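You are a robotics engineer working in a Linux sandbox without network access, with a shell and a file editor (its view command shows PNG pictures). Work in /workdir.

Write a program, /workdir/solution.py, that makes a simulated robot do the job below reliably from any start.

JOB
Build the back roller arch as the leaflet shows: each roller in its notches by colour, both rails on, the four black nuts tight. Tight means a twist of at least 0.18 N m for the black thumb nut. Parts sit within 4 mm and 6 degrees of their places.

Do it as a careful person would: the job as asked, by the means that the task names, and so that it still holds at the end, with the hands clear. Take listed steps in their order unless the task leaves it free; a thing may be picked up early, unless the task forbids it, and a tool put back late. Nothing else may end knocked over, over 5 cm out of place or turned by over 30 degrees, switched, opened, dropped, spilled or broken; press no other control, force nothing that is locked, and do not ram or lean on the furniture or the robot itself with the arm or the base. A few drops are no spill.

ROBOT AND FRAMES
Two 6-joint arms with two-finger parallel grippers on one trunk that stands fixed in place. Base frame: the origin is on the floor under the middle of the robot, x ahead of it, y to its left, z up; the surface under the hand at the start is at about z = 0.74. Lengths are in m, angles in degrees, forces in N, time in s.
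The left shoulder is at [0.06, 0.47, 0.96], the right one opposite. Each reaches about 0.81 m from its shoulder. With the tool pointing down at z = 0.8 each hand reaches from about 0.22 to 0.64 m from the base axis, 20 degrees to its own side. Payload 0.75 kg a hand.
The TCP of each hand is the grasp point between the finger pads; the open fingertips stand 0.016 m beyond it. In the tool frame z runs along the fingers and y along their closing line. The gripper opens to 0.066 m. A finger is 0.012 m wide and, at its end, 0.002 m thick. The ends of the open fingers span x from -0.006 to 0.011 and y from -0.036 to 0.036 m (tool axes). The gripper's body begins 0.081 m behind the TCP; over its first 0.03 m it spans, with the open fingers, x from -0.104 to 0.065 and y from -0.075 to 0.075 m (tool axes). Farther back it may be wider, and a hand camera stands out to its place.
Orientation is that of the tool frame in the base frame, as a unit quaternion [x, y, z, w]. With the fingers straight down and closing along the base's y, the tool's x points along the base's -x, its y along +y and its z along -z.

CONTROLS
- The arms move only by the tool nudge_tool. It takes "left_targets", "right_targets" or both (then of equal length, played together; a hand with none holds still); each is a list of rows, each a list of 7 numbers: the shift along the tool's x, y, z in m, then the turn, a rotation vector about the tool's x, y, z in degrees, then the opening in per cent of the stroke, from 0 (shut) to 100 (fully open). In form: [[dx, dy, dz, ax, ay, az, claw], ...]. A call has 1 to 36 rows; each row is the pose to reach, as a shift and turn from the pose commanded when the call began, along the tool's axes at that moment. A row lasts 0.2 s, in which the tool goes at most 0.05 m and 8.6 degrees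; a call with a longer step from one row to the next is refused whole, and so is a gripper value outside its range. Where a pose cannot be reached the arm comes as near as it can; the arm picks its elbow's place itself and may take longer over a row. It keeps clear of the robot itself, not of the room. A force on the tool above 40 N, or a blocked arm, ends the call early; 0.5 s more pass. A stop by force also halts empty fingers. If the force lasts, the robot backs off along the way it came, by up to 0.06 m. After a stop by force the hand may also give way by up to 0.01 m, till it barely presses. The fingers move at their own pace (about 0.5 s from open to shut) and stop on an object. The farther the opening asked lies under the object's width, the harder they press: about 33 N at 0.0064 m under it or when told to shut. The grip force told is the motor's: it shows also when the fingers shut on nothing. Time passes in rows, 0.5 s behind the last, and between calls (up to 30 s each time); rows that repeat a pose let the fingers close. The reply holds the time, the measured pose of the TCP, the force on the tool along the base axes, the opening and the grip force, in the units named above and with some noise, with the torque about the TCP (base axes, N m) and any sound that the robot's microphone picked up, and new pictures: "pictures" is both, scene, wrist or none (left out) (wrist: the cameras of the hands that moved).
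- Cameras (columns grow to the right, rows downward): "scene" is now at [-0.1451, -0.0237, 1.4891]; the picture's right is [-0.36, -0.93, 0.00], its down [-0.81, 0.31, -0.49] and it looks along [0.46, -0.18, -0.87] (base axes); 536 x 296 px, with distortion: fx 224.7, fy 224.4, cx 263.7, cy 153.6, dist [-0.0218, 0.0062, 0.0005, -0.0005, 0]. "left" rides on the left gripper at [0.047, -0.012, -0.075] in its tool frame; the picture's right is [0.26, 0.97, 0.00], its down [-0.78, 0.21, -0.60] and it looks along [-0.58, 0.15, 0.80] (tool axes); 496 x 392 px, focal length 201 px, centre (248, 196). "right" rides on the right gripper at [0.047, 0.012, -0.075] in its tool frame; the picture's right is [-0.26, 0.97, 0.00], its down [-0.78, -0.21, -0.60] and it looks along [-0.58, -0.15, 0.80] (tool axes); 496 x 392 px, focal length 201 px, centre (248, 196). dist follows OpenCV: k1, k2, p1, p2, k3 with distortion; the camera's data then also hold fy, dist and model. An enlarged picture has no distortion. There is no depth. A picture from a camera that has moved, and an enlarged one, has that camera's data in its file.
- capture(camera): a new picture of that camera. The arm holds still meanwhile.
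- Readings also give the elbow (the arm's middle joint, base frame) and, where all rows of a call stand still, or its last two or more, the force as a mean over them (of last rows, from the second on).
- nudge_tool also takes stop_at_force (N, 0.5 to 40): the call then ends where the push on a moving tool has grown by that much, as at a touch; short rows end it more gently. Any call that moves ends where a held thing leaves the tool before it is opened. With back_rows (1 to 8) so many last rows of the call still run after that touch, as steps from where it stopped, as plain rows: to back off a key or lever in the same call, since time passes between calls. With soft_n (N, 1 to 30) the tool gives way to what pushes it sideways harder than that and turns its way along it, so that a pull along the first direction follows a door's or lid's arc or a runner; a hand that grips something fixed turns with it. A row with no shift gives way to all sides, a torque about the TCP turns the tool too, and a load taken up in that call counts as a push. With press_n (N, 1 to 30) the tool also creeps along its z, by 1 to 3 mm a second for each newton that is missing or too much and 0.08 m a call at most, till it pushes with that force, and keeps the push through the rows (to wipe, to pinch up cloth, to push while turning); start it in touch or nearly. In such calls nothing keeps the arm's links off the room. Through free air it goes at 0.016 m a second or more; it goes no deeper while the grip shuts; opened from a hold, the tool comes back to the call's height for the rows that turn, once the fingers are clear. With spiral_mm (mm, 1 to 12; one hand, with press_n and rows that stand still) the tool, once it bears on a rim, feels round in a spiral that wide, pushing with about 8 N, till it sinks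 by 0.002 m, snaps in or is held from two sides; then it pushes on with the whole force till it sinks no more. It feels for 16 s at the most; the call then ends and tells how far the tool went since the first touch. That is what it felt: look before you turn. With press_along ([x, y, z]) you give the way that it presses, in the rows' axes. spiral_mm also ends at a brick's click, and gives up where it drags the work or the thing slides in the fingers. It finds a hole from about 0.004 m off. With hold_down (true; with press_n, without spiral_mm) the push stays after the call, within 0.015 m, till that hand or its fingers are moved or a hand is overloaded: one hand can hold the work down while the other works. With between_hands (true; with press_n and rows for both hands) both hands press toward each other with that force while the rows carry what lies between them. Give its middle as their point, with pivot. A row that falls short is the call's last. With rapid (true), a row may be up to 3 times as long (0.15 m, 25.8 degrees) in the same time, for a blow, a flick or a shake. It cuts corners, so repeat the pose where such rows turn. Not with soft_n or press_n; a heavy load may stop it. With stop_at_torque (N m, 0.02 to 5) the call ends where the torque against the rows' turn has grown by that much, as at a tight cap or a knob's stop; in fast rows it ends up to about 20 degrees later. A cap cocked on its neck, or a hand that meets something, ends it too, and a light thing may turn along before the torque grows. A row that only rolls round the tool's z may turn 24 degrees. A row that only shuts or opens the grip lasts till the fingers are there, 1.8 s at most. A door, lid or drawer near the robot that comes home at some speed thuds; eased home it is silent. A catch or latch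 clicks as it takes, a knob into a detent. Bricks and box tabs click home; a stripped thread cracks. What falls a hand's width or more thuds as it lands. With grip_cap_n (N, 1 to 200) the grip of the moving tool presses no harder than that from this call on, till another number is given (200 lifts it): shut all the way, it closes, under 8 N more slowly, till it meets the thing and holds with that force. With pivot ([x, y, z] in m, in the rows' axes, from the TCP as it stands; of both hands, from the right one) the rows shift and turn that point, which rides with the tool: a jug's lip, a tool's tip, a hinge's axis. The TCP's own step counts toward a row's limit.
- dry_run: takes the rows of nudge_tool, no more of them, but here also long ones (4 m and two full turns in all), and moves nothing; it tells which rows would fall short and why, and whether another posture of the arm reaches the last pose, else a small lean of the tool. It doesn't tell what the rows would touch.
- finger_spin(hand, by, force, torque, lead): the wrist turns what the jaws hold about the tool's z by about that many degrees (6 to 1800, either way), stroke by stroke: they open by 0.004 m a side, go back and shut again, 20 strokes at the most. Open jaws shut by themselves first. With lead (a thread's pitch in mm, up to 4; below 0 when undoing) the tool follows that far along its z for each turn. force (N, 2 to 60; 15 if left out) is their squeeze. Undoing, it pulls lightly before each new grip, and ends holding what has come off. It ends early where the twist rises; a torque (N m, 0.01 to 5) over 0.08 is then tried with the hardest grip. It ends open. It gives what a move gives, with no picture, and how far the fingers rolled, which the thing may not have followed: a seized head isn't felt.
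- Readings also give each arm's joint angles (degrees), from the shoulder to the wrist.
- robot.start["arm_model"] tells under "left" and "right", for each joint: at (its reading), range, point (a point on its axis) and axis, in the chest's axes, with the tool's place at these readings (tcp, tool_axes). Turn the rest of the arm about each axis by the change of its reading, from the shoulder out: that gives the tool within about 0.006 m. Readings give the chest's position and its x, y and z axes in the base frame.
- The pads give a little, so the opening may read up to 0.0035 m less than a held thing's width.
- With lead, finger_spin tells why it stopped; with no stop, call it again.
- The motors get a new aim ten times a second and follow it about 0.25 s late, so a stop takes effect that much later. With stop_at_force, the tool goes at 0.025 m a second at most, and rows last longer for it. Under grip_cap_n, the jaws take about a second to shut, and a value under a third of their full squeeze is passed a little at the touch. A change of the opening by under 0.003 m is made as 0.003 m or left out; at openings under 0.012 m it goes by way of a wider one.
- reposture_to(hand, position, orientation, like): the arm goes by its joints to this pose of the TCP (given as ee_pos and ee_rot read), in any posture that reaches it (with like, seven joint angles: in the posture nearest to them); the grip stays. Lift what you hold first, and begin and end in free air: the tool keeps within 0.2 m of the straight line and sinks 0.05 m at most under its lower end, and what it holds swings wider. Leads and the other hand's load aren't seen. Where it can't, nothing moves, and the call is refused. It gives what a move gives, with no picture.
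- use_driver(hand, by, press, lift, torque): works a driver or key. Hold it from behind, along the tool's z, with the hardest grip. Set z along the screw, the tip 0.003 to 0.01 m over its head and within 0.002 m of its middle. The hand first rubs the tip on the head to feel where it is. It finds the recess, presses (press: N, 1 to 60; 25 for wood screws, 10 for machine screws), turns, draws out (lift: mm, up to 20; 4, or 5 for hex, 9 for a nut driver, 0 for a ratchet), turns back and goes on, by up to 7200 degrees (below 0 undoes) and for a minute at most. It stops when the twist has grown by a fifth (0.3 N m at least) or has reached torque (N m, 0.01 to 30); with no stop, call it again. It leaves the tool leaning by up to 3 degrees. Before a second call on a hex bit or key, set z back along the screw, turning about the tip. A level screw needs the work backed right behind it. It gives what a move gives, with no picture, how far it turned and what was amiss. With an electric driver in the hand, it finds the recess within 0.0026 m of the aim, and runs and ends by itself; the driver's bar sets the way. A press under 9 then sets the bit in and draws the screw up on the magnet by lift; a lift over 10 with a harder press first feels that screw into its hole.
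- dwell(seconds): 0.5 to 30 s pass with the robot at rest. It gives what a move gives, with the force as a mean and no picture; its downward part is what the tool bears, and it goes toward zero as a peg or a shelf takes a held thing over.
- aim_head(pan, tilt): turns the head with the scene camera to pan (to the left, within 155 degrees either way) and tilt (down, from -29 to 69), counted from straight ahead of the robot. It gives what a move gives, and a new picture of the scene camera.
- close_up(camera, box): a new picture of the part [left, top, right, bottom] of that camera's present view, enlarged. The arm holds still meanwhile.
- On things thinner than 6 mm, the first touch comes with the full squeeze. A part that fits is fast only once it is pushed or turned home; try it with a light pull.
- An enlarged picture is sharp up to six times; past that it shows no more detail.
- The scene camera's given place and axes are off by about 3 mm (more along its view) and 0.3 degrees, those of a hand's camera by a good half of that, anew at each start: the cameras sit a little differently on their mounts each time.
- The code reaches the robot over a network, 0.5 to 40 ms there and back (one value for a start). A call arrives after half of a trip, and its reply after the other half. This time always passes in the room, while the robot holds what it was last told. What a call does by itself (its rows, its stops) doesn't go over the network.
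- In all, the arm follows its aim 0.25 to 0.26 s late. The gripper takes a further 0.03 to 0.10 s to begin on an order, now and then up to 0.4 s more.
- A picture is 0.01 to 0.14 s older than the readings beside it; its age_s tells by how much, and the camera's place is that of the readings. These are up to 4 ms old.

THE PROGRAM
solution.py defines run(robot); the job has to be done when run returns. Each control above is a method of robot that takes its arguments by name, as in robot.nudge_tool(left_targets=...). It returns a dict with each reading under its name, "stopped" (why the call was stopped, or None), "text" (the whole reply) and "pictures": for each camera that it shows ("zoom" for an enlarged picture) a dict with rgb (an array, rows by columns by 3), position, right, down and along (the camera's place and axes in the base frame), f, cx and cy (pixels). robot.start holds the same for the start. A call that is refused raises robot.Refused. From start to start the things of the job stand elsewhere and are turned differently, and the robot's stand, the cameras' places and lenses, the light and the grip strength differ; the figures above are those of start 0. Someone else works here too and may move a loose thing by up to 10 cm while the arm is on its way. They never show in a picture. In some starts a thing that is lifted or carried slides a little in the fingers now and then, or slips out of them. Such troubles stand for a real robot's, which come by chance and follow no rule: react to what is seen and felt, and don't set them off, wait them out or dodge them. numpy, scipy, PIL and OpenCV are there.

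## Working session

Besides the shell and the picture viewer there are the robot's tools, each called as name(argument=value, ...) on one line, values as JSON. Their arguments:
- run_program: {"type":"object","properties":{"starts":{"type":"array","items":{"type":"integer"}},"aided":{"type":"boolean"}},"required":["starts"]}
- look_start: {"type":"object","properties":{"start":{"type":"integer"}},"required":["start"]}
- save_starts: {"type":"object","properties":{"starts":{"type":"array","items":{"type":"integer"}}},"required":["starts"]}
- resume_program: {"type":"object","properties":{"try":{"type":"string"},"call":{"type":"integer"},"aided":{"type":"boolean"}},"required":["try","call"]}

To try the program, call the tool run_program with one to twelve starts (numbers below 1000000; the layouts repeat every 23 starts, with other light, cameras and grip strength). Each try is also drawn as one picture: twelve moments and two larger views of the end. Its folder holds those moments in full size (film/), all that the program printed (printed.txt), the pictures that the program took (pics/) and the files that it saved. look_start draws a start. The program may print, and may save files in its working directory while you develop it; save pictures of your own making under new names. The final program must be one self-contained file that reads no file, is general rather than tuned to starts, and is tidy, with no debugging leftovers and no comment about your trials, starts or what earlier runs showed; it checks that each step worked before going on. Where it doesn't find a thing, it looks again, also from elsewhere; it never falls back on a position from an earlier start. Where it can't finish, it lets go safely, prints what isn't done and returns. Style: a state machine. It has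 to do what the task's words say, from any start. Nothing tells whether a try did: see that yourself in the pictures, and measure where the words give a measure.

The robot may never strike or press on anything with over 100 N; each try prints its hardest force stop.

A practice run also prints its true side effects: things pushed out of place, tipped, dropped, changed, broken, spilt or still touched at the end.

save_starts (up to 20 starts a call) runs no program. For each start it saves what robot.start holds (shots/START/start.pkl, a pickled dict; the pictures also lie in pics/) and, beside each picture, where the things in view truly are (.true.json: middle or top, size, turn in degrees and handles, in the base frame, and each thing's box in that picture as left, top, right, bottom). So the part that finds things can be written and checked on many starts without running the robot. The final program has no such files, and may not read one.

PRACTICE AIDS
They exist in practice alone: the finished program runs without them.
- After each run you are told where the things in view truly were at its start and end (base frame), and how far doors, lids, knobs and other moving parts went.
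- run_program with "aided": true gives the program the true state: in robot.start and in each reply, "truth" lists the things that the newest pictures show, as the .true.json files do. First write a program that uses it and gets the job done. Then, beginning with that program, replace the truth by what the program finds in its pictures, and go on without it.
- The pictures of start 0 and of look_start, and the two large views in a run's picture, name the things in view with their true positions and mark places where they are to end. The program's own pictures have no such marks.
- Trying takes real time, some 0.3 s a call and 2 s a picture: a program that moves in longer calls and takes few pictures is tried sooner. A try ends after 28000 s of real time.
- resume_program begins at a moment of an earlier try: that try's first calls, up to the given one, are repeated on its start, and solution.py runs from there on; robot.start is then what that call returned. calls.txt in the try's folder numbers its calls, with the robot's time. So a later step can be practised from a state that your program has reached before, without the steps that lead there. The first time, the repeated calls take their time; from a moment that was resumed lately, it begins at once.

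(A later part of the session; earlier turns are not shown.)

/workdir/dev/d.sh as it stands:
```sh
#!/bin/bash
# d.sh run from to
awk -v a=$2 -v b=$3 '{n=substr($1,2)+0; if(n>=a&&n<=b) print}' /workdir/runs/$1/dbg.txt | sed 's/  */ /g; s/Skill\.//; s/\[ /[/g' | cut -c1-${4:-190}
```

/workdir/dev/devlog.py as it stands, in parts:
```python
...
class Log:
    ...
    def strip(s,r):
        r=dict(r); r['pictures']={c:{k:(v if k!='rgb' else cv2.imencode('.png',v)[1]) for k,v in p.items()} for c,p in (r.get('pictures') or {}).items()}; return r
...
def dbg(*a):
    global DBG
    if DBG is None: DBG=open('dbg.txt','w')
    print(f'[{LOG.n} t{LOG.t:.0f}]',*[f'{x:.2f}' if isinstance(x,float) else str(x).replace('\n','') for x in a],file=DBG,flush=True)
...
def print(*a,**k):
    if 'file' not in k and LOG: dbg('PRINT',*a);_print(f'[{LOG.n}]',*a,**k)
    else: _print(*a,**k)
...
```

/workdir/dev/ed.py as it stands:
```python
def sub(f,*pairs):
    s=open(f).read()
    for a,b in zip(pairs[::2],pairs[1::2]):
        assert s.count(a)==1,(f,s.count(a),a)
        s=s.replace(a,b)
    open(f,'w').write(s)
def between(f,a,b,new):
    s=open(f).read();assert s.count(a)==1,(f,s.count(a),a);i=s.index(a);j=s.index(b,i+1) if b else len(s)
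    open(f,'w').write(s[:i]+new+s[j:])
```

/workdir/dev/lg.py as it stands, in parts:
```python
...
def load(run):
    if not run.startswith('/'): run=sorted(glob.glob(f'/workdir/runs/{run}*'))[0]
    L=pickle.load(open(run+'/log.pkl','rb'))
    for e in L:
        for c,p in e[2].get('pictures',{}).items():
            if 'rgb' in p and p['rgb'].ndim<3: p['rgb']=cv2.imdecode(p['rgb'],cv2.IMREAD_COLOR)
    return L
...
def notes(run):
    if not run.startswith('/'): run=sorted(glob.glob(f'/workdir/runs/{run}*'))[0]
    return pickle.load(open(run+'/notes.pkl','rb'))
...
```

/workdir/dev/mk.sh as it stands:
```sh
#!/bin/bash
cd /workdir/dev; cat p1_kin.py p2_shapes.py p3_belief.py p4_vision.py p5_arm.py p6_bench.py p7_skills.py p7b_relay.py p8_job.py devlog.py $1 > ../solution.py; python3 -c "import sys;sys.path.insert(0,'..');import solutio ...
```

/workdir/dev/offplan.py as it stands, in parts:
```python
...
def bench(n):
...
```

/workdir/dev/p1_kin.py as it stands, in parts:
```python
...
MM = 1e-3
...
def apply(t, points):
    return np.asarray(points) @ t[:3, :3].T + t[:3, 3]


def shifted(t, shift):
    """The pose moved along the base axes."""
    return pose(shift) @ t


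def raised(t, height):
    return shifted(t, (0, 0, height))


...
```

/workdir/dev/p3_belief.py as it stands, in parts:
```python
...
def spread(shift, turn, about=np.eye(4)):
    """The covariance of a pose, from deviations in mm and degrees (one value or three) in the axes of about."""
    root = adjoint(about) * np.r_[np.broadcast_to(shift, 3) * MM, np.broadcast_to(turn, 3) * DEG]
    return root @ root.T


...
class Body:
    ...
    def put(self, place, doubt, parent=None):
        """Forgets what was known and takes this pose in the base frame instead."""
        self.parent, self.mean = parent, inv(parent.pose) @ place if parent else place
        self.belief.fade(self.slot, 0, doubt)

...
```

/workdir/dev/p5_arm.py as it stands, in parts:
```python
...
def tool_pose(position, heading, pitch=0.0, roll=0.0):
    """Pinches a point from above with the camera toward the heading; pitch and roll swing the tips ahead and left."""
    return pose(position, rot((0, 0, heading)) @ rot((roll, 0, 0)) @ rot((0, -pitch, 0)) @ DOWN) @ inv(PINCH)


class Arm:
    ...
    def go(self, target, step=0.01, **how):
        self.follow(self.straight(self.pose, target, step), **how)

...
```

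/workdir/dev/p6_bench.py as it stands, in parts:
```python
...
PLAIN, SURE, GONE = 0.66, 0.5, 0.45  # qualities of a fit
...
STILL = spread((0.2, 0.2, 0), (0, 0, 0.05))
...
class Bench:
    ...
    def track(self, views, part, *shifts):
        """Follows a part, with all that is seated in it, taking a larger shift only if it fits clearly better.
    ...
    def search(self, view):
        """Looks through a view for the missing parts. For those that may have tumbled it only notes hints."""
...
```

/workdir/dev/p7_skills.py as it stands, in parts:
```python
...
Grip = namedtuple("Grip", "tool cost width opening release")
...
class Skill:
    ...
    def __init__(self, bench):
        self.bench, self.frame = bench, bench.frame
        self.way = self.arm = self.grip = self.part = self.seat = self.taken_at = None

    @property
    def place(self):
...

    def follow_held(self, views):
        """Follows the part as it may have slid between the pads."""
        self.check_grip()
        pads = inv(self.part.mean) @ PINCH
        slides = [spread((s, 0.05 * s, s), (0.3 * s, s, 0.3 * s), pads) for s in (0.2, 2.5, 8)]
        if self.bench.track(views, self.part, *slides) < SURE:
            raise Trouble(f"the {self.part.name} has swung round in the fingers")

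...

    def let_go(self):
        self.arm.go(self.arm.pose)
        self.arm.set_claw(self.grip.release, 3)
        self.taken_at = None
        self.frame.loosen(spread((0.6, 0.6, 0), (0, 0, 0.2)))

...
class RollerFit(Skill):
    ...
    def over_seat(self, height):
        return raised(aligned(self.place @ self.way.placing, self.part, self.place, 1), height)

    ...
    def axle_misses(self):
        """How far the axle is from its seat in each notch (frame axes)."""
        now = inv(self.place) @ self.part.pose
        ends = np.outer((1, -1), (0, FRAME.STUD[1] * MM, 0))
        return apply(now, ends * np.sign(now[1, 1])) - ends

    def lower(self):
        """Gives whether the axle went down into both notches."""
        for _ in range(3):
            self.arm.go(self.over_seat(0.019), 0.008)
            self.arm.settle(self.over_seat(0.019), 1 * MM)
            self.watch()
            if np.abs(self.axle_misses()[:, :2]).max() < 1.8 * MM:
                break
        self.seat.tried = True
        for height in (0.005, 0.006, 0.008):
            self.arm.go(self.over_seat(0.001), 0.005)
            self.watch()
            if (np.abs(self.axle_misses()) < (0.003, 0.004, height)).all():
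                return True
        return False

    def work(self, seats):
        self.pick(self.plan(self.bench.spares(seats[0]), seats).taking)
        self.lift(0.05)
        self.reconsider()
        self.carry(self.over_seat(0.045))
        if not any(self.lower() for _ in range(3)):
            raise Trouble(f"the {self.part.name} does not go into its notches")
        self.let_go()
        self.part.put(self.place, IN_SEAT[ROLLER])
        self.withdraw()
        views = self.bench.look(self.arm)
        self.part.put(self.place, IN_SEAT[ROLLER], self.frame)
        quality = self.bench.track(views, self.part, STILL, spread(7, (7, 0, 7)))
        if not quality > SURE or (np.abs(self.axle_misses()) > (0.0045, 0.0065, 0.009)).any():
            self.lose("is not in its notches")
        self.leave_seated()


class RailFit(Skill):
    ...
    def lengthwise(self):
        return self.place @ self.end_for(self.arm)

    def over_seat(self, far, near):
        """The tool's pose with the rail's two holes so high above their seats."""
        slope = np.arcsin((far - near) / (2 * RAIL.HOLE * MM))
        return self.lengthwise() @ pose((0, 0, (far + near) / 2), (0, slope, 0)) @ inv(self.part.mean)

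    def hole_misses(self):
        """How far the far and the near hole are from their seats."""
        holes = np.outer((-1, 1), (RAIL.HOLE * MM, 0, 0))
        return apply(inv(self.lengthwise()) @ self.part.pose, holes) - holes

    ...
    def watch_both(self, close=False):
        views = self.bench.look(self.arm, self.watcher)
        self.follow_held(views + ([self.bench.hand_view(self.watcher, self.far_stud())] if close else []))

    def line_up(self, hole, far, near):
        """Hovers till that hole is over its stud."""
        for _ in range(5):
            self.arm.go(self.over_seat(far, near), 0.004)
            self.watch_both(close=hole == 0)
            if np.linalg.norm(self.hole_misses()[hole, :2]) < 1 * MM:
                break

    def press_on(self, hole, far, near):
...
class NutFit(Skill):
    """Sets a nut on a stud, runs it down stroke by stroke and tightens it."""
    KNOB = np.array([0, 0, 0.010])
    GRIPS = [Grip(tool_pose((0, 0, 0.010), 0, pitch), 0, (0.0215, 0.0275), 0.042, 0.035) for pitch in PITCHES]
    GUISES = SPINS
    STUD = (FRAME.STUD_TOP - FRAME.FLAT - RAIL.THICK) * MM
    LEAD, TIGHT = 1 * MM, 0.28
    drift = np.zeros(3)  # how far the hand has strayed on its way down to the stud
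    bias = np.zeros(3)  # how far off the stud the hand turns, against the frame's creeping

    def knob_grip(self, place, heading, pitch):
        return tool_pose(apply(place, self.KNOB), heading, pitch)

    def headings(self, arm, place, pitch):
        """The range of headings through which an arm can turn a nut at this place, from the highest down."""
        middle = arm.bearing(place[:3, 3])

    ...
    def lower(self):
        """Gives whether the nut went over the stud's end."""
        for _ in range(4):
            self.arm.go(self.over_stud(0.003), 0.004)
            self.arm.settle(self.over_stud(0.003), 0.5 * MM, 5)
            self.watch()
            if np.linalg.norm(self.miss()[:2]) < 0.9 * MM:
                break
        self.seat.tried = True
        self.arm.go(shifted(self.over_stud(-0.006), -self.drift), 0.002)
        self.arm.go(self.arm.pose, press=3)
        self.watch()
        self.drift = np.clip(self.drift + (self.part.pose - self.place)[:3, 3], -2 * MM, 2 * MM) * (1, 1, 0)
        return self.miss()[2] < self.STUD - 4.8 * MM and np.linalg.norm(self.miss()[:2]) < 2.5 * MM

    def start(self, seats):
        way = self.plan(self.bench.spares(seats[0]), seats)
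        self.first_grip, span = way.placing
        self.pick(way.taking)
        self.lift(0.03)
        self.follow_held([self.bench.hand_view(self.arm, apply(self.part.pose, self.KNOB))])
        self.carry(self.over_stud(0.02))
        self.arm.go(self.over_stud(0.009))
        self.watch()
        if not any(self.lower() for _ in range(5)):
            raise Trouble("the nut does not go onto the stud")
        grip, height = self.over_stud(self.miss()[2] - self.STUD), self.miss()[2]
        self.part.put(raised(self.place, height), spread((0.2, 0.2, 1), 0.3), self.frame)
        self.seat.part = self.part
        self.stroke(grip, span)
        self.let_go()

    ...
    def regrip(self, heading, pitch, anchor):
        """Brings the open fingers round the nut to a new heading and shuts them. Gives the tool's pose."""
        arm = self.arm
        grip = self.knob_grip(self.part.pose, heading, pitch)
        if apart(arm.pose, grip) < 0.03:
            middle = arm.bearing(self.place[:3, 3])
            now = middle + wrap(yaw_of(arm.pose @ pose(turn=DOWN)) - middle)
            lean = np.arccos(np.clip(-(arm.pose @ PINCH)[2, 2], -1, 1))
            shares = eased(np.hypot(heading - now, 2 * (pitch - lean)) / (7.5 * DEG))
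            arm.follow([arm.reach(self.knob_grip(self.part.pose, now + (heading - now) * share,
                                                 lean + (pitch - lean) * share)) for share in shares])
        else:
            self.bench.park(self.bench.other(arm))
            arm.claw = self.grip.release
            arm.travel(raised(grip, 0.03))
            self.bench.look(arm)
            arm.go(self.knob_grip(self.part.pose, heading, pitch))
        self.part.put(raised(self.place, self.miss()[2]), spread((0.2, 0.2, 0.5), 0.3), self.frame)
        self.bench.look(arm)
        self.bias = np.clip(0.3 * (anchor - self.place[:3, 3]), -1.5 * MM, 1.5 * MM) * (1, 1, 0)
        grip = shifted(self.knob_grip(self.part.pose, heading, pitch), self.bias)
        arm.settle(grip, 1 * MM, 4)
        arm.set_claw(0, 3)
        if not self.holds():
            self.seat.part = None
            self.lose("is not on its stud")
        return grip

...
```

View /workdir/v/a.png

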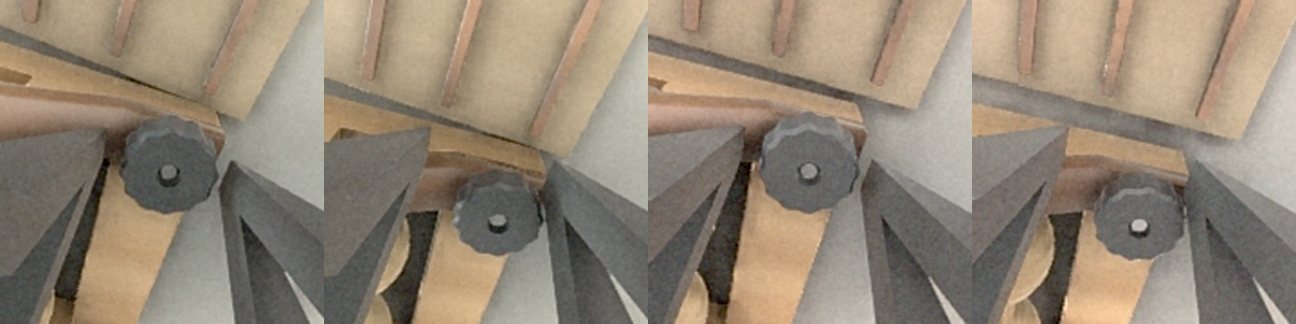

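```bash
cd /workdir/dev; ./d.sh 024_start61 165 560 220 | sed 's/in hand \[[^]]*\]//; s/follow_held//' | cut -c1-130 | head -120
```

```text
[166 t324]  [0.81 0.86]  d [-0. 0. 0.1 0.1 -0. -0. ] miss [-0.5 0.4 19. -0.4 0.4 18.5]
[168 t327]  [0.85 0.9 ]  d [-0. -0. 0.1 0.1 -0. 0. ] miss [0.2 -0.8 2.9 -0.1 -0.8 2.8]
[172 t334] SEATED right beige roller [0.82 0.82] [0.1 1.1 1.2 0.1 -0. 0.2]
[172 t334] plan left beige roller left cost 1.63 grip 0 lean 1 14 
[175 t350] sight beige roller [0.73 0.68]
[177 t353] sight beige roller [0.75 0.66]
[185 t367] pick beige roller left 20.80 [393.9 -0.4 768.93]
[187 t369]  [0.74 0.7 ]  d [-0.1 -0.5 -1.4 0.1 -0.1 -0.2] miss [-95.1 140.9 48.3 -93.6 140.9 47.7]
[189 t374]  [0.75 0.82]  d [-0.1 0.2 -0.1 0.5 -0.1 -0.1] miss [-0.6 1.2 50. -1.5 1.2 48.9]
[193 t381]  [0.81 0.8 ]  d [-0. 0. 0.1 0.4 -0. -0. ] miss [0.2 0.2 20.9 -0.6 0.2 20.1]
[195 t384]  [0.79 0.82]  d [0. -0. 0.3 -0.1 0. 0.1] miss [0.6 -0.6 2.7 0.6 -0.6 3.2]
[199 t391] SEATED left beige roller [0.71 0.77] [0.2 0.7 3. 2.6 -0. -0.5]
[204 t400] Bench.look_from_head missing []
[206 t410] sight frame [0.72 0.72]
[208 t413] sight frame [0.68 0.68]
[217 t430] sight frame [0.7 0.7]
[217 t430] EndDraw.work left [510.57 -18.74 739.85 0.08 0.08 95.83] [-8, 12]
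[220 t442] sight frame [0.83 0.83]
[222 t445] sight frame [0.85 0.85]
[232 t462] sight frame [0.86 0.87]
[232 t462] EndDraw.work right [505.22 -19.63 739.83 0.08 0.07 94.31] [-7, 0]
[232 t462] plan far rail left cost 2.91 grip 1 lean 11 11 
[235 t476] sight rail [nan 0.76]
[237 t479] sight rail [nan 0.76]
[240 t484] pick rail left 14.90 [517.86 193.33 739. ]
[242 t486]  [nan 0.9]  d [0.4 1.5 2.4 -0.7 0.9 -0.7] miss [363.8 -137.2 13.9 56.4 192.2 8.5]
[245 t497]  [0.72 0.72]  d [-0.1 -0.4 -0.3 -0. -0.1 0.1] miss [-0.4 1.4 50.1 -0.4 1.6 55.9]
[249 t505]  [0.78 0.78]  d [0.9 -0.5 0.4 2. -0.4 0.3] miss [-0. 0.3 50.7 -0.1 1.5 58.8]
[252 t509]  [0.81 0.73]  d [-0.1 0.2 -0.2 0.1 -0. -0.1] miss [0.5 1.6 27.1 0.5 -0. 32.8]
[256 t512]  [0.79 0.77]  d [-0.1 0.1 -0.1 0.1 -0. -0. ] miss [0.8 0.8 26.1 0.7 0.3 32.5]
[260 t514]  [0.8 0.78]  d [0.2 -0.1 -0. 0. -0. 0. ] miss [0.2 -0.3 25.5 0.2 -0.4 31.9]
[263 t517]  [0.8 0.72]  d [-0. 0. 1.5 0. 0.6 -0. ] miss [-0.5 -2.5 21.2 -0.6 -1.5 29.8]
[266 t519]  [0.82 0.7 ]  d [0. -0.3 0.8 -0. 0.3 0.1] miss [-0. 0.4 30. -0. 0.3 34. ]
[270 t522]  [0.8 0.79]  d [0. -0.2 0.1 -0.1 0. 0. ] miss [-0.4 -0.9 28.6 -0.4 -0.9 33.2]
[273 t525]  [0.8 0.74]  d [0.1 0. 2.6 0.1 0.9 0. ] miss [0. -3.5 21.7 -0.1 -2.6 28.3]
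[276 t527]  [0.81 0.72]  d [-0.1 -0.3 0.3 -0.1 0.1 0.1] miss [0.6 0.2 30. 0.5 0.5 34.4]
[280 t530]  [0.82 0.79]  d [0.1 -0.3 0. -0. -0. 0.1] miss [-0.3 -1.2 28.3 -0.3 -1.3 33.6]
[284 t532]  [0.81 0.79]  d [0. -0.1 -0.1 0. -0. 0. ] miss [0.3 -0.7 25.9 0.2 -0.6 31.8]
[287 t535]  [0.8 0.71]  d [-0. 0. 1.5 0. 0.5 -0. ] miss [-0.4 -3.3 21. -0.5 -2.1 29.4]
[290 t538]  [0.8 0.72]  d [-0. -0. 0.8 0. 0.3 -0. ] miss [-0.3 1.2 28.9 -0.3 0.1 32.4]
[294 t540]  [0.81 0.79]  d [0.1 -0.2 0.1 0. 0. 0. ] miss [0.5 -0.2 27.1 0.5 -1.5 33. ]
[297 t543]  [0.8 0.75]  d [0.1 -0.2 3.8 0.5 1.3 0.1] miss [-0.4 -2.2 21.6 -0.4 -0.8 27. ]
[300 t546]  [0.8 0.74]  d [-0.2 0.4 0.3 -0.1 0.2 -0.1] miss [1.6 0.8 24.6 1.5 0.6 28.9]
[304 t549]  [0.8 0.8]  d [0. -0.2 -0.2 -0.1 -0.1 0. ] miss [0.4 -1.7 27.4 0.4 -1.8 32.4]
[308 t551]  [0.8 0.78]  d [0. -0.5 0.2 -0.7 0. 0.2] miss [1.8 -0.8 23.4 1.7 0.1 29.8]
[312 t554]  [0.79 0.79]  d [0.1 0.4 -0.4 0.2 -0.1 -0.1] miss [-0.6 0. 29.7 -0.6 -1. 35. ]
[315 t557]  [0.79 0.7 ]  d [-0. -0.3 1.1 0. 0.3 0. ] miss [-0.5 -2.8 24.3 -0.6 -3.2 33.5]
[315 t557] PRINT Trouble: the rail does not go over the studs
[324 t594] finds 324 rail [(0.88, [516, 191, 740], 0), (0.86, [503, 187, 756], 2), (0.8, [497, 187, 759], 4), (0.79, [522, 193, 73
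[325 t594] finds 325 rail [(0.83, [518, 193, 737], 1), (0.83, [510, 190, 747], 1), (0.74, [486, 182, 777], 3), (0.73, [495, 187, 7
[326 t594] finds 326 rail [(0.78, [509, 190, 748], 1), (0.77, [507, 189, 751], 1), (0.73, [498, 186, 762], 2), (0.63, [488, 187, 7
[326 t594] Bench.look_from_head missing ['rail']
[329 t608] finds 329 rail [(0.76, [515, 191, 738], 1), (0.74, [515, 193, 741], 1), (0.68, [509, 193, 741], 2), (0.58, [527, 190, 7
[332 t613] Bench.inspect rail [509.26 189.71 747.99] True [513. 192. 740. -0. 0. -180.] tilt 0
[332 t613] plan far rail left cost 2.97 grip 2 lean 16 16 
[334 t620] sight rail [nan 0.78]
[336 t624] sight rail [nan 0.76]
[339 t628] pick rail left 15.10 [516.49 191.16 739.51]
[341 t631]  [nan 0.9]  d [-1.1 0.2 3.5 -0.7 1.5 -0.1] miss [361.5 -137.2 17.3 53.2 192.1 7.5]
[344 t642]  [0.72 0.74]  d [-0.1 0.4 0.8 0.3 0.3 -0.1] miss [-0.1 0.8 54.4 -0.1 -0.8 56.9]
[348 t650]  [0.79 0.78]  d [0.3 -0.9 -3.6 0.8 -1.3 0.3] miss [-0.1 -1.3 48.6 -0.3 -1.5 58.1]
[351 t654]  [0.83 0.71]  d [-0. 0.1 0.3 0.2 0.1 -0. ] miss [-0.4 1.1 30.2 -0.4 -0.4 34.5]
[355 t656]  [0.81 0.79]  d [0.2 -0.1 -0.2 0.2 -0.1 -0. ] miss [0.1 -0.5 25. 0. -1.3 31.8]
[358 t659]  [0.81 0.73]  d [0.6 -0.3 3.2 0.2 0.8 0.1] miss [0.9 -3.4 21.7 0.8 -2.2 30.1]
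[361 t662]  [0.81 0.73]  d [-0.2 0.2 0.6 0. 0.3 -0.1] miss [-0.9 0.3 30.5 -0.9 -0.2 33.4]
[365 t664]  [0.82 0.81]  d [-0.1 -0. 0.3 -0.1 0.1 -0. ] miss [0.1 1.1 25.8 0.1 -0. 31.8]
[369 t667]  [0.82 0.8 ]  d [-0.1 0.1 -0.1 0. 0. -0. ] miss [0.2 1. 25.4 0.1 -0.3 31.4]
[373 t670]  [0.81 0.78]  d [0. -0.2 -0. 0. -0. 0.1] miss [-0.4 -0.2 27.3 -0.5 -1.5 33.3]
[376 t672]  [0.81 0.76]  d [0.3 0.1 2.2 0.1 0.6 -0. ] miss [-0.3 -2.5 21.7 -0.4 -1.9 30.3]
[379 t675]  [0.82 0.79]  d [-0.1 -0.1 0.4 -0.1 0.2 0. ] miss [-1.3 1.3 30.3 -1.4 0.5 33.8]
[383 t677]  [0.82 0.8 ]  d [-0.1 -0.2 -0.1 -0. -0. 0. ] miss [-0.9 -1.5 29. -0.9 -1.3 33.7]
[387 t680]  [0.81 0.82]  d [-0. 0.2 -0. -0. 0. -0.1] miss [0.6 0.9 24.1 0.5 0.6 29.7]
[391 t683]  [0.82 0.78]  d [0.1 -0.2 -0. 0. -0. 0. ] miss [-0.1 -1.2 26.7 -0.1 -1. 32.6]
[395 t685]  [0.8 0.78]  d [-0. -0. 0.1 -0.1 0. -0. ] miss [-0.2 -0.3 24.6 -0.3 0.5 30.4]
[398 t688]  [0.82 0.75]  d [0.1 -0.4 1.6 0. 0.5 0.1] miss [0. -2.8 21.2 -0.1 -1.6 31. ]
[401 t691]  [0.82 0.75]  d [-0.1 -0.1 0.6 -0. 0.3 0. ] miss [0.4 -2.1 33.8 0.4 -1.5 37.2]
[405 t693]  [0.81 0.79]  d [0.1 -0.2 -0.1 -0. -0.1 0. ] miss [1.3 -3.7 24.4 1.2 -2.1 31.6]
[409 t696]  [0.81 0.77]  d [0. -0.2 0.1 -0. 0. 0. ] miss [1.1 -1.3 25.2 1. -1.1 31.4]
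[413 t698]  [0.81 0.8 ]  d [0.1 -0.2 0. 0. -0. 0.1] miss [0.7 -2.5 23.4 0.6 -1.5 29.3]
[417 t701]  [0.81 0.78]  d [-0. 0.1 -0.2 -0. -0. -0. ] miss [-0.2 0.2 24.9 -0.2 -1. 29.8]
[420 t704]  [0.82 0.75]  d [0.1 -0.5 1.8 0. 0.6 0.1] miss [0.6 -2.6 21.1 0.5 -1.1 29.9]
[423 t706]  [0.81 0.72]  d [-0. -0.1 0.8 -0. 0.3 0. ] miss [0.1 0.2 31.8 0.1 -0.2 35.4]
[427 t709]  [0.81 0.78]  d [0. -0.4 -0.3 -0.1 -0.1 0.1] miss [0.1 -1.5 28.1 0. -0.9 33.9]
[431 t711]  [0.79 0.77]  d [0. 0.2 0. -0. 0. -0.1] miss [0.6 -0.3 25.8 0.6 -0.1 31.9]
[434 t714]  [0.81 0.74]  d [0. -0.5 1.9 0. 0.6 0.1] miss [0.6 -2.6 21.8 0.5 -2. 30.7]
[434 t714] PRINT Trouble: the rail does not go over the studs
[443 t752] finds 443 rail [(0.84, [510, 189, 748], 1), (0.83, [501, 186, 760], 2), (0.77, [488, 187, 762], 7), (0.77, [522, 193, 7
[444 t752] finds 444 rail [(0.84, [516, 191, 741], 0), (0.8, [505, 188, 755], 1), (0.7, [478, 188, 767], 11), (0.67, [479, 182, 78
[445 t752] finds 445 rail [(0.82, [519, 192, 738], 0), (0.81, [512, 190, 746], 1), (0.8, [510, 189, 749], 1), (0.77, [497, 185, 76
[445 t752] Bench.look_from_head missing ['rail']
[448 t764] finds 448 rail [(0.77, [515, 190, 737], 1), (0.77, [515, 191, 738], 1), (0.69, [512, 193, 743], 1), (0.65, [496, 196, 7
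[451 t770] Bench.inspect rail [518.87 192.12 737.94] True [516. 192. 740. 0. 0. -179.] tilt 0
[451 t770] plan far rail left cost 3.18 grip 3 lean 21 21 
[453 t777] sight rail [0.6 0.75]
[455 t780] sight rail [nan 0.76]
[458 t785] pick rail left 15.10 [516.7 190.49 739.72]
[460 t787]  [nan 0.91]  d [-0.4 0.5 6.2 -1.3 2.4 -0.2] miss [363.4 -124.3 22.6 49.1 205.2 7.8]
[463 t798]  [0.75 0.8 ]  d [0. -0.4 -1.1 -0.3 -0.4 0.1] miss [-1.5 -3.8 50.3 -1.7 -11.5 58.2]
[467 t806]  [0.8 0.81]  d [1.3 -1.2 -4.3 1.6 -2. 0.5] miss [-0.3 -6.7 41.7 -0.8 -11.8 60.8]
[470 t810]  [0.81 0.81]  d [-0.2 0.2 -0.2 0.1 0. -0.1] miss [-0.6 1.6 29.2 -0.6 -0.2 33.4]
[474 t813]  [0.81 0.8 ]  d [-0.1 -0.1 -0. 0.1 -0. 0. ] miss [0.8 -1. 23.6 0.8 -0.3 30.3]
[478 t815]  [0.82 0.8 ]  d [-0.3 0.6 0.1 0.8 0.1 -0.2] miss [-0.5 1.4 26.2 -0.6 -1.5 30.8]
[482 t818]  [0.82 0.84]  d [0. -0.3 -0.1 -0.1 -0. 0.1] miss [-0.7 1. 22.8 -0.8 -0.3 29. ]
[486 t820]  [0.82 0.84]  d [0.1 -0.1 -0.4 -0.2 -0.2 0. ] miss [-1. 1.4 26.3 -1. -0.4 32.8]
[490 t823]  [0.81 0.75]  d [-0.1 0.2 0.4 -0.1 0.1 -0.1] miss [0.7 1.4 26.6 0.7 0.3 30.9]
[493 t825]  [0.82 0.78]  d [0.1 -0.2 1.4 -0. 0.5 0. ] miss [0.1 -2.9 21.9 -0.1 -2.7 31.1]
[496 t828]  [0.82 0.79]  d [-0.1 0. 0.3 -0. 0.1 -0. ] miss [-0.3 1.2 27.8 -0.4 -0.8 32.7]
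[500 t830]  [0.82 0.81]  d [0.1 -0.4 0.2 -0.1 0. 0.1] miss [0.8 -1.1 24.8 0.7 -0.3 30.7]
[504 t833]  [0.82 0.83]  d [0. 0.3 -0.3 0. -0.1 -0.1] miss [-0.2 1.2 25.6 -0.3 -0.9 31.2]
[508 t835]  [0.81 0.79]  d [0. -0. -0.1 0.1 -0.1 -0. ] miss [0.1 0. 23.9 0. -0.6 29.8]
[511 t838]  [0.81 0.77]  d [0.4 0. 2.9 0.1 0.9 0. ] miss [0.2 -3.9 21.8 0.1 -2.1 29.4]
[514 t841]  [0.82 0.8 ]  d [-0.2 -0.1 0.3 0. 0.1 -0. ] miss [0.3 1.3 29.9 0.3 0.2 33.8]
[518 t843]  [0.81 0.79]  d [0. 0. -0.2 0. -0.1 -0. ] miss [-0.3 0.2 29.3 -0.4 -1.4 34.1]
[521 t846]  [0.82 0.75]  d [-0. -0. 0.2 -0. 0.1 -0. ] miss [0.4 -0.1 16.6 0.1 -1.4 28.9]
[524 t849]  [0.82 0.75]  d [-0. -0. 0.1 0. 0. -0. ] miss [-1.3 -0.7 15.8 -1.6 -2.2 29.1]
[527 t852]  [0.81 0.74]  d [0.1 -0. -0.3 -0. -0.1 -0. ] miss [0.6 -1. 8.4 0.2 -0.4 24.4]
[530 t856]  [0.83 0.81]  d [-0. -0. 0.3 -0.1 0.1 -0. ] miss [-1.2 1.5 8.3 -1.3 0.5 12.6]
[533 t859]  [0.83 0.82]  d [0.1 -0. -0.3 -0.1 -0.1 0. ] miss [-0.2 1.5 3.5 -0.2 0.9 4.3]
[538 t866] SEATED far rail [0.81 0.72] [-0.1 0.9 0.1 -0.1 0. -0.1]
[538 t866] plan near rail right cost 10.77 grip 0 lean 6 6 
```

```bash
cd /workdir/dev; cat > q8.py <<'E'
import re,sys,glob,numpy as np
for f in sorted(sum((glob.glob(f'/workdir/runs/{p}*/dbg.txt') for p in sys.argv[1:]),[])):
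    cur=None
    for l in open(f):
        m=re.search(r'plan (\w+) rail (\w+) .* grip (\d+)',l)
        if m: cur=m.groups();ms=[];n0=int(l[1:].split()[0])
        if cur and 'follow_held' in l: ms.append((int(l[1:].split()[0]),[float(x) for x in l.split('miss')[1].strip(' []\n').split()]))
        if cur and ('SEATED' in l or 'Trouble' in l):
            o=[]
            for (a,p),(b,q) in zip(ms,ms[1:]):
                if b-a==3 and q[2]<24.5 and p[2]>20 and p[2]<32: o.append(f'({p[0]:.1f},{p[1]:.1f},{p[2]:.0f})>({q[0]:.1f},{q[1]:.1f},{q[2]:.0f})')
            print(f.split('/')[3][4:],*cur,int(l[1:].split()[0])-n0,'OK' if 'SEATED' in l else 'FAIL',*o);cur=None
E
python3 q8.py 024 | cut -c1-200; ./d.sh 024_start50 30 75 190 | grep -v finds;  ./d.sh 024_start57 355 385 190 | grep -v finds
```

```text
start48 far right 0 48 OK (0.9,0.3,25)>(-0.6,0.9,16)
start48 near left 1 45 OK (0.0,0.7,25)>(-0.3,0.3,16)
start49 far left 1 134 FAIL (0.3,-0.4,23)>(0.7,-3.3,22) (0.6,-0.4,23)>(1.3,-2.9,22) (0.6,-0.6,25)>(0.8,-3.1,21) (-3.3,1.1,29)>(2.8,-0.6,22) (1.3,-1.8,25)>(1.1,-3.9,22)
start49 far left 2 118 FAIL (0.2,-0.3,26)>(0.8,-2.9,23) (0.5,-0.3,24)>(1.5,-4.1,22) (0.1,-0.1,27)>(1.5,-3.0,22) (0.5,-0.6,25)>(1.4,-3.1,22) (0.6,-0.6,25)>(0.8,-2.2,22)
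start49 far right 2 137 OK (0.3,-0.3,24)>(-0.8,-0.7,15) (-0.7,-1.4,26)>(-0.3,1.2,15) (0.1,-0.4,24)>(-0.2,-1.2,14)
start49 near left 0 12 FAIL
start49 near left 3 46 OK (-0.5,-0.8,25)>(-0.3,-1.5,13)
start50 far right 0 63 OK (-0.3,0.1,26)>(-1.0,0.2,14)
start50 near left 0 76 OK (0.4,0.2,24)>(0.4,-1.6,18) (-0.6,0.5,27)>(0.7,-0.7,17)
start54 far right 0 89 OK (0.2,0.1,24)>(0.8,1.5,22) (0.8,-0.3,25)>(1.1,1.5,15) (0.6,2.7,22)>(-0.0,3.7,22) (-0.0,3.7,22)>(0.3,3.8,23) (0.5,0.3,24)>(1.4,2.8,22) (0.1,-0.4,23)>(0.2,-1.3,14)
start54 near left 0 43 OK (-0.1,0.1,27)>(0.6,-0.2,14)
start56 far right 1 72 OK (0.2,0.8,26)>(-1.3,4.2,24) (0.4,0.2,26)>(-1.2,-1.2,16)
start56 near left 0 44 OK (0.2,0.4,25)>(-0.7,-0.7,16)
start57 far right 0 93 OK (1.4,1.5,24)>(0.9,2.8,22) (0.4,-0.1,26)>(0.2,-0.9,20) (0.6,-1.1,23)>(0.6,-0.8,14)
start57 near left 0 41 OK (-0.3,0.6,25)>(-0.2,-1.6,14)
start58 far right 0 73 OK (-0.3,0.5,27)>(1.0,2.4,22) (0.5,0.2,23)>(0.8,-0.3,14)
start58 near left 0 83 OK (-0.4,-0.3,26)>(-0.0,-1.3,18) (-0.9,-0.3,28)>(-2.2,-1.1,21) (0.9,-0.2,27)>(-0.9,0.4,19) (0.5,0.6,24)>(-0.6,-1.5,16)
start59 far left 1 43 OK (0.2,0.6,24)>(-0.2,-0.0,14)
start59 near right 0 43 OK (-0.0,-0.3,26)>(0.2,0.1,13)
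start61 far left 1 83 FAIL (0.2,-0.3,26)>(-0.5,-2.5,21) (-0.4,-0.9,29)>(0.0,-3.5,22) (0.3,-0.7,26)>(-0.4,-3.3,21) (0.5,-0.2,27)>(-0.4,-2.2,22) (-0.6,0.0,30)>(-0.5,-2.8,24)
start61 far left 2 102 FAIL (0.1,-0.5,25)>(0.9,-3.4,22) (-0.4,-0.2,27)>(-0.3,-2.5,22) (-0.2,-0.3,25)>(0.0,-2.8,21) (-0.2,0.2,25)>(0.6,-2.6,21) (0.6,-0.3,26)>(0.6,-2.6,22)
start61 far left 3 87 OK (0.7,1.4,27)>(0.1,-2.9,22) (0.1,0.0,24)>(0.2,-3.9,22) (-0.3,0.2,29)>(0.4,-0.1,17)
start61 near right 0 59 OK (0.2,-2.2,23)>(0.4,1.2,14)
start62 far left 1 77 OK (0.5,-0.5,22)>(-0.8,-1.3,22) (-0.2,-0.3,26)>(-0.3,0.8,18)
start62 near right 0 56 OK (0.1,0.9,24)>(0.1,1.6,12)
start64 far left 1 98 OK (-0.2,-0.9,24)>(0.4,-2.0,22) (-0.1,-0.1,24)>(-1.2,-2.0,21) (0.4,-0.1,23)>(-1.0,-2.8,20) (0.2,0.2,25)>(-0.9,-1.0,14)
start64 near right 0 46 OK (0.5,0.2,24)>(-0.9,0.3,16)
start68 far right 0 41 OK (0.0,0.5,27)>(0.8,-0.2,12)
start68 near left 0 63 OK (0.3,1.9,25)>(0.0,0.6,14)
[30 t70] sight black roller [0.83 0.66]
[36 t80] pick black roller right 22.40 [369.62 -197.81 767.45]
[38 t83] follow_held [0.86 0.74] in hand [0.34 0.01 -4.68] d [-0. -0. 0.4 0.4 -0. -0.1] miss [-51.3 133.1 24.7 -51.1 133.1 24.7]
[40 t87] follow_held [0.81 0.67] in hand [-0.24 -0.12 -3.88] d [0. 0.3 -0.4 0.2 0.1 -0.1] miss [-1.9 -2.2 47.6 -1.7 -2.2 48.6]
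[46 t97] follow_held [0.81 0.7 ] in hand [-0.4 -0.14 -3.63] d [0. 0.1 -0.2 0.2 0. -0. ] miss [0.6 -0.8 20.6 0.6 -0.8 21.2]
[48 t99] follow_held [0.79 0.73] in hand [-0.49 -0.16 -3.54] d [0. 0.1 -0.1 0.1 0.1 -0.1] miss [-0.2 -0.5 3.2 -0.6 -0.5 3.6]
[52 t106] PRINT Trouble: the black roller is not in its notches
[57 t114] Bench.look_from_head missing []
[57 t114] plan left black roller right cost 1.78 grip 2 lean 8 11 
[60 t126] sight black roller [0.8 0.72]
[62 t129] sight black roller [0.79 0.81]
[65 t133] pick black roller right 22.80 [365.97 25.71 766.75]
[67 t136] follow_held [0.88 0.81] in hand [-0. -0.39 -4.9 ] d [-0.5 0.6 0.2 0.3 -1. -0.7] miss [124.2 137.4 27.1 123.2 137.5 25.4]
[69 t140] follow_held [0.8 0.83] in hand [-0.22 -0.41 -5.1 ] d [-0. -0.2 0. -0.2 -0. -0. ] miss [0.1 -0. 47.1 -0.2 -0. 47.8]
[71 t143] follow_held [0.83 0.79] in hand [-0.19 -0.42 -5.23] d [-0. 0.1 0.1 -0. -0. 0. ] miss [-0.7 0.4 20.2 -0.7 0.4 20.7]
[73 t146] follow_held [0.84 0.75] in hand [-0.18 -0.44 -5.32] d [-0. 0. 0. -0.2 -0. -0. ] miss [0.5 0.5 3.7 0.1 0.5 3.9]
[355 t598] SEATED near rail [0.73 0.73] [-0.6 0.2 0.1 0.5 0. -0.1]
[361 t614] Bench.look_from_head missing []
[361 t614] plan near left nut left cost 1.45 grip 0 lean 1 1 120
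[363 t625] sight nut [0.72 0.78]
[365 t629] PRINT Trouble: the nut is not where it was
[370 t637] Bench.look_from_head missing ['nut']
[376 t655] Bench.inspect nut [545.25 110.2 739.66] True [545. 112. 740. 0. 0. 85.] tilt 0
[376 t655] plan near right nut right cost 1.57 grip 0 lean 1 1 120
[379 t669] sight nut [nan 0.72]
[381 t672] sight nut [nan 0.71]
```

```bash
cd /workdir/dev; python3 -c "
from lg import *
np.set_printoptions(suppress=True,precision=1,linewidth=200)
N=notes('024_start50')
for n in N:
    if n[1]==52: print(n[0],n[2],round(n[3],2),n[4],n[6] if n[0]=='fit' else '')
"; grep -h "SEATED.*roller" ../runs/024*/dbg.txt | sed 's/.*\] \[//; s/\]//' | awk '{print $3}' | sort -n | awk '{a[NR]=$1} END{print NR,a[1],a[2],a[3],a[int(NR/2)],a[NR-2],a[NR-1],a[NR]}'; python3 lg.py 024_start50 "[48,52]" 2 1; ./d.sh 024_start49 50 90 170 | grep -v finds;  ./d.sh 024_start49 636 690 170 | grep -v finds; grep -h tighten ../runs/024*/dbg.txt | sed 's/.*tighten//' | tr '\n' ' '
```

```text
fit frame 0.8 253 [ 0.   0.2 -0.5  0.   0.1 -0. ]
fit frame 0.8 254 [ 0.   0.2 -0.5  0.   0.1 -0. ]
track frame 0.8 [ 0.2  0.  -0.   0.   0.  -0. ] 
fit black roller 0.63 100 [-0.5  0.5  0.4 -0.1 -0.  -0. ]
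fit black roller 0.69 101 [-0.3 -0.9 -4.  -5.9 -0.   1.3]
track black roller 0.69 [-0.3 -0.9 -4.  -5.9 -0.   1.3] 
71 -3.4 -3. -1.7 0.9 3. 3.1 3.2
[50 t113] sight black roller [0.85 0.79]
[52 t116] sight black roller [0.82 0.76]
[55 t121] pick black roller right 21.30 [394.74 -74.7 768.87]
[56 t124] !! stopped 56 stopped in row 11 (right hand): the held thing left the tool; the commanded pose is now the measured one
[56 t124] PRINT Trouble: stopped in row 11 (right hand): the held thing left the tool; the commanded pose is now the measured one
[64 t136] Bench.look_from_head missing ['black roller']
[70 t152] Bench.inspect black roller [386.66 -72.41 786.46] True [397. -76. 772. -1. 1. -90.] tilt 1
[70 t152] plan right black roller right cost 2.17 grip 2 lean 10 30 
[72 t158] sight black roller [0.86 0.73]
[74 t161] sight black roller [0.85 0.81]
[78 t167] pick black roller right 21.60 [400.24 -75.01 768.73]
[80 t170] follow_held [0.84 0.86] in hand [-0.28 -0.21 -2.86] d [1.1 0. -0.1 -0.7 0.3 -0.5] miss [-58.1 136.9 24.9 -60.9 136.9 23.3]
[82 t174] follow_held [0.86 0.81] in hand [0.08 -0.19 -3.25] d [-0. -0.2 0.1 0.2 -0. 0.1] miss [-0.6 -0.5 47. -1.3 -0.5 47.6]
[84 t177] follow_held [0.85 0.81] in hand [0.18 -0.18 -3.23] d [-0. -0.1 0.1 -0.1 -0. 0.1] miss [-0.3 0.2 19.4 -0.2 0.2 19.2]
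[86 t180] follow_held [0.87 0.86] in hand [0.23 -0.18 -3.17] d [0. -0. -0. -0.1 0. -0. ] miss [-0.2 -0.4 2.1 0.1 -0.4 2.3]
[90 t186] SEATED right black roller [0.81 0.75] [-0.1 -0.7 0.4 -0.2 -0. 0.4]
[90 t186] plan left teal roller left cost 1.52 grip 1 lean 5 15 
[640 t967] SEATED far rail [0.77 0.76] [0.5 0.4 0.1 -0.1 0. 0. ]
[640 t967] plan near rail left cost 10.37 grip 0 lean 6 6 
[644 t984] sight rail [0.78 0.83]
[646 t988] sight rail [0.69 0.84]
[651 t996] pick rail left 15.10 [511.94 213.06 740.14]
[652 t998] !! stopped 652 stopped in row 8 (left hand): the held thing left the tool; the commanded pose is now the measured one
[652 t998] PRINT Trouble: stopped in row 8 (left hand): the held thing left the tool; the commanded pose is now the measured one
[660 t1010] Bench.look_from_head missing ['rail']
[666 t1028] Bench.inspect rail [510.08 210.62 745.91] True [512. 211. 740. 1. -0. -1.] tilt 1
[666 t1028] plan near rail left cost 11.22 grip 3 lean 21 21 
[668 t1035] sight rail [0.73 0.83]
[670 t1038] sight rail [0.63 0.83]
[675 t1047] pick rail left 15.10 [514.24 212.89 740.32]
[677 t1049] follow_held [nan 0.93] in hand [-0.26 0.14 0.07] d [0.4 1.8 7.4 -0.8 2.1 -0.8] miss [366.3 -230. 22.9 39.4 99.9 10.4]
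[680 t1059] follow_held [0.75 0.8 ] in hand [0.2 0.26 -0.1 ] d [0.8 -0.1 -5.3 -0.4 -2.1 -0. ] miss [0.3 1.7 41. -0.1 0.1 57.4]
[684 t1066] follow_held [0.81 0.75] in hand [0.21 0.24 -0.17] d [0.1 0.1 -0.2 0.4 -0.1 -0. ] miss [0.1 0.9 41.9 -0.3 -0.7 58.6]
[687 t1070] follow_held [0.83 0.74] in hand [0.14 0.26 -0.14] d [-0.1 -0.1 0.2 0.1 0.1 0. ] miss [-0.6 1. 31. -0.7 0.2 36. ]
 [14 19 26 23 27 30]  [15 10  9 18 19 25 25 31]  [22 29 29]  [13  9  8 23 28 27 32]  [11 17 20 22 34 33]  [26 31]  [ 7 12 21 31 28]  [21 30 34]  [27 27 29 28]  [23 19 15 17 10  9 15 26 35]  [17 19  9  1 16 21 26 27 29]  [15 21 13 16  2 11 12 23 23 23 31 25 22 16 16 12 -1 19 22]  [14 23 35]  [17 20 23 19  7 17 22 26 34]  [24 15 27 26 31]  [24 24 32]  [31 24 28 24 12  9  3 13 20 31 28]  [13 20 27 32]  [28 24 23 15 10  5 19 21 33 33]  [12 16 22 26 27 29 33]  [17 17 20 25 21 18 16 16 14 25 32]  [23 28 30]  [ 9 -2 -3 11  3 17 26 16 29 31]  [27 25 22 25 20 18 12 20 30 33]  [25 13 12 14 32 28]  [23 21 15 16 23 26 34]  [23 23 24 25 41]  [23 18 17 12 12 16 23 28 30]  [26 21 19 17  6  4  2 11 20 21 32 18 15 11 15  3  7  8 18]  [ 1  4 13 24 21 25 27 24 12 13  5 10  6 11 15 18 25 19 17]  [11 10  8  3 17 19 20 29 25 21 21 14 10  9  5 17 20 27 24]  [24 17 10  6  0  5 10 23 23 27 28 20 17 14  5  2  0  8 20]  [-4 -3  1  3 -3  3  0  4  3 -3 -1  4 -1  2 -1  0  1  6  1]  [ 8 16 36 33]  [37 43]  [ 3 -5  1 -1  2  1  0 -2  2  2  5  3 -3  0 -2  5 -1  0  7]  [21 22 28 36]  [37 38]  [17 23 23 23 28 23 18 17 20 14  8 13 24 21 24 23 14 19 14]  [ 8  7  4 11 20 23 27 31]  [16 10 16 21 22 31 31]  [13 15 18 19 23 19 33 17 18  7 19 10  8 10 25 32]  [20 25 29 33]  [21 22 28 28]  [19 15 14  8 20 21 22 30 38]  [16  7 14 23 25 30 35]  [26 28 28]  [31 18 16 12 19  8 14 30 28]  [22 16 26 20 31 35]  [25 21 27 29 18 10  4 11  5 17 24 22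 27 29  9 14 16 23  1] 
```

View /workdir/v/a.png

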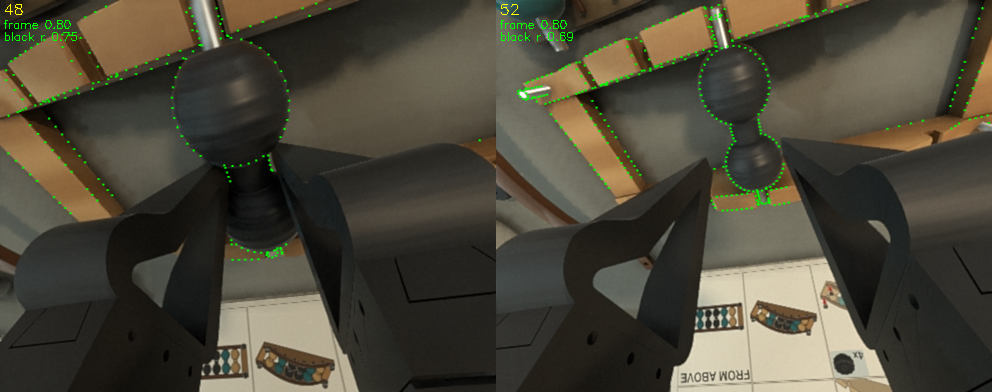

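```bash
cd /workdir/dev; python3 - <<'E'
from ed import *
sub('p7_skills.py',"""        quality = self.bench.track(views, self.part, STILL, spread(7, (7, 0, 7)))
        if not quality > SURE or (np.abs(self.axle_misses()) > (0.0045, 0.0065, 0.009)).any():
""","""        quality = self.bench.track(views, self.part, STILL, spread(7, (7, 0, 7)))
        if not quality > SURE or not self.in_notches(0.0045, 0.0065, 0.008):
""","""            if (np.abs(self.axle_misses()) < (0.003, 0.004, height)).all():
""","""            if self.in_notches(0.003, 0.004, height):
""","""    def lower(self):
        \"\"\"Gives whether the axle went""","""    def in_notches(self, aside, along, above):
        misses = self.axle_misses()
        return (np.abs(misses[:, :2]) < (aside, along)).all() and (misses[:, 2] < above).all()

    def lower(self):
        \"\"\"Gives whether the axle went""",
"""        self.arm.go(self.over_seat(far, near), 0.004)
        self.watch_both()
        miss = self.hole_misses()[hole]
        return miss[2] < self.STUD - 3 * MM and np.linalg.norm(miss[:2]) < 2.5 * MM
""","""        self.arm.go(shifted(self.over_seat(far, near), -self.drift), 0.004)
        self.watch_both()
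        miss = self.hole_misses()[hole]
        went_on = miss[2] < self.STUD - 3 * MM and np.linalg.norm(miss[:2]) < 2.5 * MM
        self.note_drift(0.5 * self.lengthwise()[:3, :3] @ miss, went_on)
        return went_on
""",
"""        self.drift = np.clip(self.drift + (self.part.pose - self.place)[:3, 3], -2 * MM, 2 * MM) * (1, 1, 0)
        return self.miss()[2] < self.STUD - 4.8 * MM and np.linalg.norm(self.miss()[:2]) < 2.5 * MM
""","""        went_on = self.miss()[2] < self.STUD - 4.8 * MM and np.linalg.norm(self.miss()[:2]) < 2.5 * MM
        self.note_drift(0.7 * (self.part.pose - self.place)[:3, 3], went_on)
        return went_on
""",
"    drift = np.zeros(3)  # how far the hand has strayed on its way down to the stud\n","",
"""        self.way = self.arm = self.grip = self.part = self.seat = self.taken_at = None
""","""        self.way = self.arm = self.grip = self.part = self.seat = self.taken_at = None
        self.drift = np.zeros(3)
""",
"""    def let_go(self):
""","""    def note_drift(self, miss, went_on):
        \"\"\"Keeps count of how far the hand strays sideways on its way down to a stud, for the next try.\"\"\"
        self.drift = np.clip(self.drift + miss, -2.5 * MM, 2.5 * MM) * (1, 1, 0) * (not went_on)

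    def let_go(self):
""",
"""        return tool_pose(apply(place, self.KNOB), heading, pitch)
""","""        \"\"\"Holds the knob so high that the open fingertips pass over the rail's rise.\"\"\"
        return tool_pose(apply(place, (0, 0, 0.0118 + 0.003 * np.sin(pitch))), heading, pitch)
""",
"    KNOB = np.array([0, 0, 0.010])\n","",
"GRIPS = [Grip(tool_pose((0, 0, 0.010), 0, pitch), 0, (0.0215, 0.0275), 0.042, 0.035)","GRIPS = [Grip(tool_pose((0, 0, 0.011), 0, pitch), 0, (0.0215, 0.0275), 0.042, 0.034)",
"apply(self.part.pose, self.KNOB))])","apply(self.part.pose, (0, 0, 0.01)))])",
"self.part.put(raised(self.place, self.miss()[2]), spread((0.2, 0.2, 0.5), 0.3), self.frame)","self.part.put(raised(self.place, max(self.miss()[2], 0)), spread((0.2, 0.2, 0.5), 0.3), self.frame)")
E
./mk.sh; cat > q9.py <<'E'
from lg import *
import glob
from collections import defaultdict
D=defaultdict(list)
for run in sorted(glob.glob('/workdir/runs/024*')):
    L=pickle.load(open(run+'/log.pkl','rb'));N=notes(run)
    sc={i for i,e in enumerate(L) if e[0]=='close_up' and e[1]['camera']=='scene' and i>100}
    tr={n[1] for n in N if n[0]=='track' and n[2]=='frame' and n[3]>.5}
    for i in sc&tr:
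        ns=[n for n in N if n[1]==i and n[0] in('fit','track')];k=[j for j,n in enumerate(ns) if n[0]=='track'][0]
        for n in ns[:k]:
            if n[4]>40: D[n[2]].append(n[3])
for k,v in D.items(): print(k,len(v),np.percentile(v,[0,1,5,50]).round(2))
E
python3 q9.py; grep tighten ../runs/024*/dbg.txt | awk -F'tighten' '{n=split($2,a," "); if(n>17) print $0}' | cut -c9-130
```

```text
frame 276 [0.44 0.62 0.73 0.81]
beige roller 552 [0.64 0.68 0.72 0.79]
teal roller 552 [0.67 0.7  0.73 0.79]
black roller 552 [0.67 0.69 0.72 0.78]
rail 354 [0.62 0.81 0.84 0.9 ]
nut 314 [0.42 0.65 0.72 0.8 ]
024_start50/dbg.txt:[962 t2176] tighten [15 21 13 16  2 11 12 23 23 23 31 25 22 16 16 12 -1 19 22]
024_start59/dbg.txt:[459 t972] tighten [26 21 19 17  6  4  2 11 20 21 32 18 15 11 15  3  7  8 18]
024_start59/dbg.txt:[614 t1353] tighten [ 1  4 13 24 21 25 27 24 12 13  5 10  6 11 15 18 25 19 17]
024_start59/dbg.txt:[777 t1738] tighten [11 10  8  3 17 19 20 29 25 21 21 14 10  9  5 17 20 27 24]
024_start59/dbg.txt:[912 t2081] tighten [24 17 10  6  0  5 10 23 23 27 28 20 17 14  5  2  0  8 20]
024_start61/dbg.txt:[734 t1309] tighten [-4 -3  1  3 -3  3  0  4  3 -3 -1  4 -1  2 -1  0  1  6  1]
024_start61/dbg.txt:[1069 t2073] tighten [ 3 -5  1 -1  2  1  0 -2  2  2  5  3 -3  0 -2  5 -1  0  7]
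024_start62/dbg.txt:[502 t961] tighten [17 23 23 23 28 23 18 17 20 14  8 13 24 21 24 23 14 19 14]
024_start68/dbg.txt:[1007 t2225] tighten [25 21 27 29 18 10  4 11  5 17 24 22 27 29  9 14 16 23  1]
```

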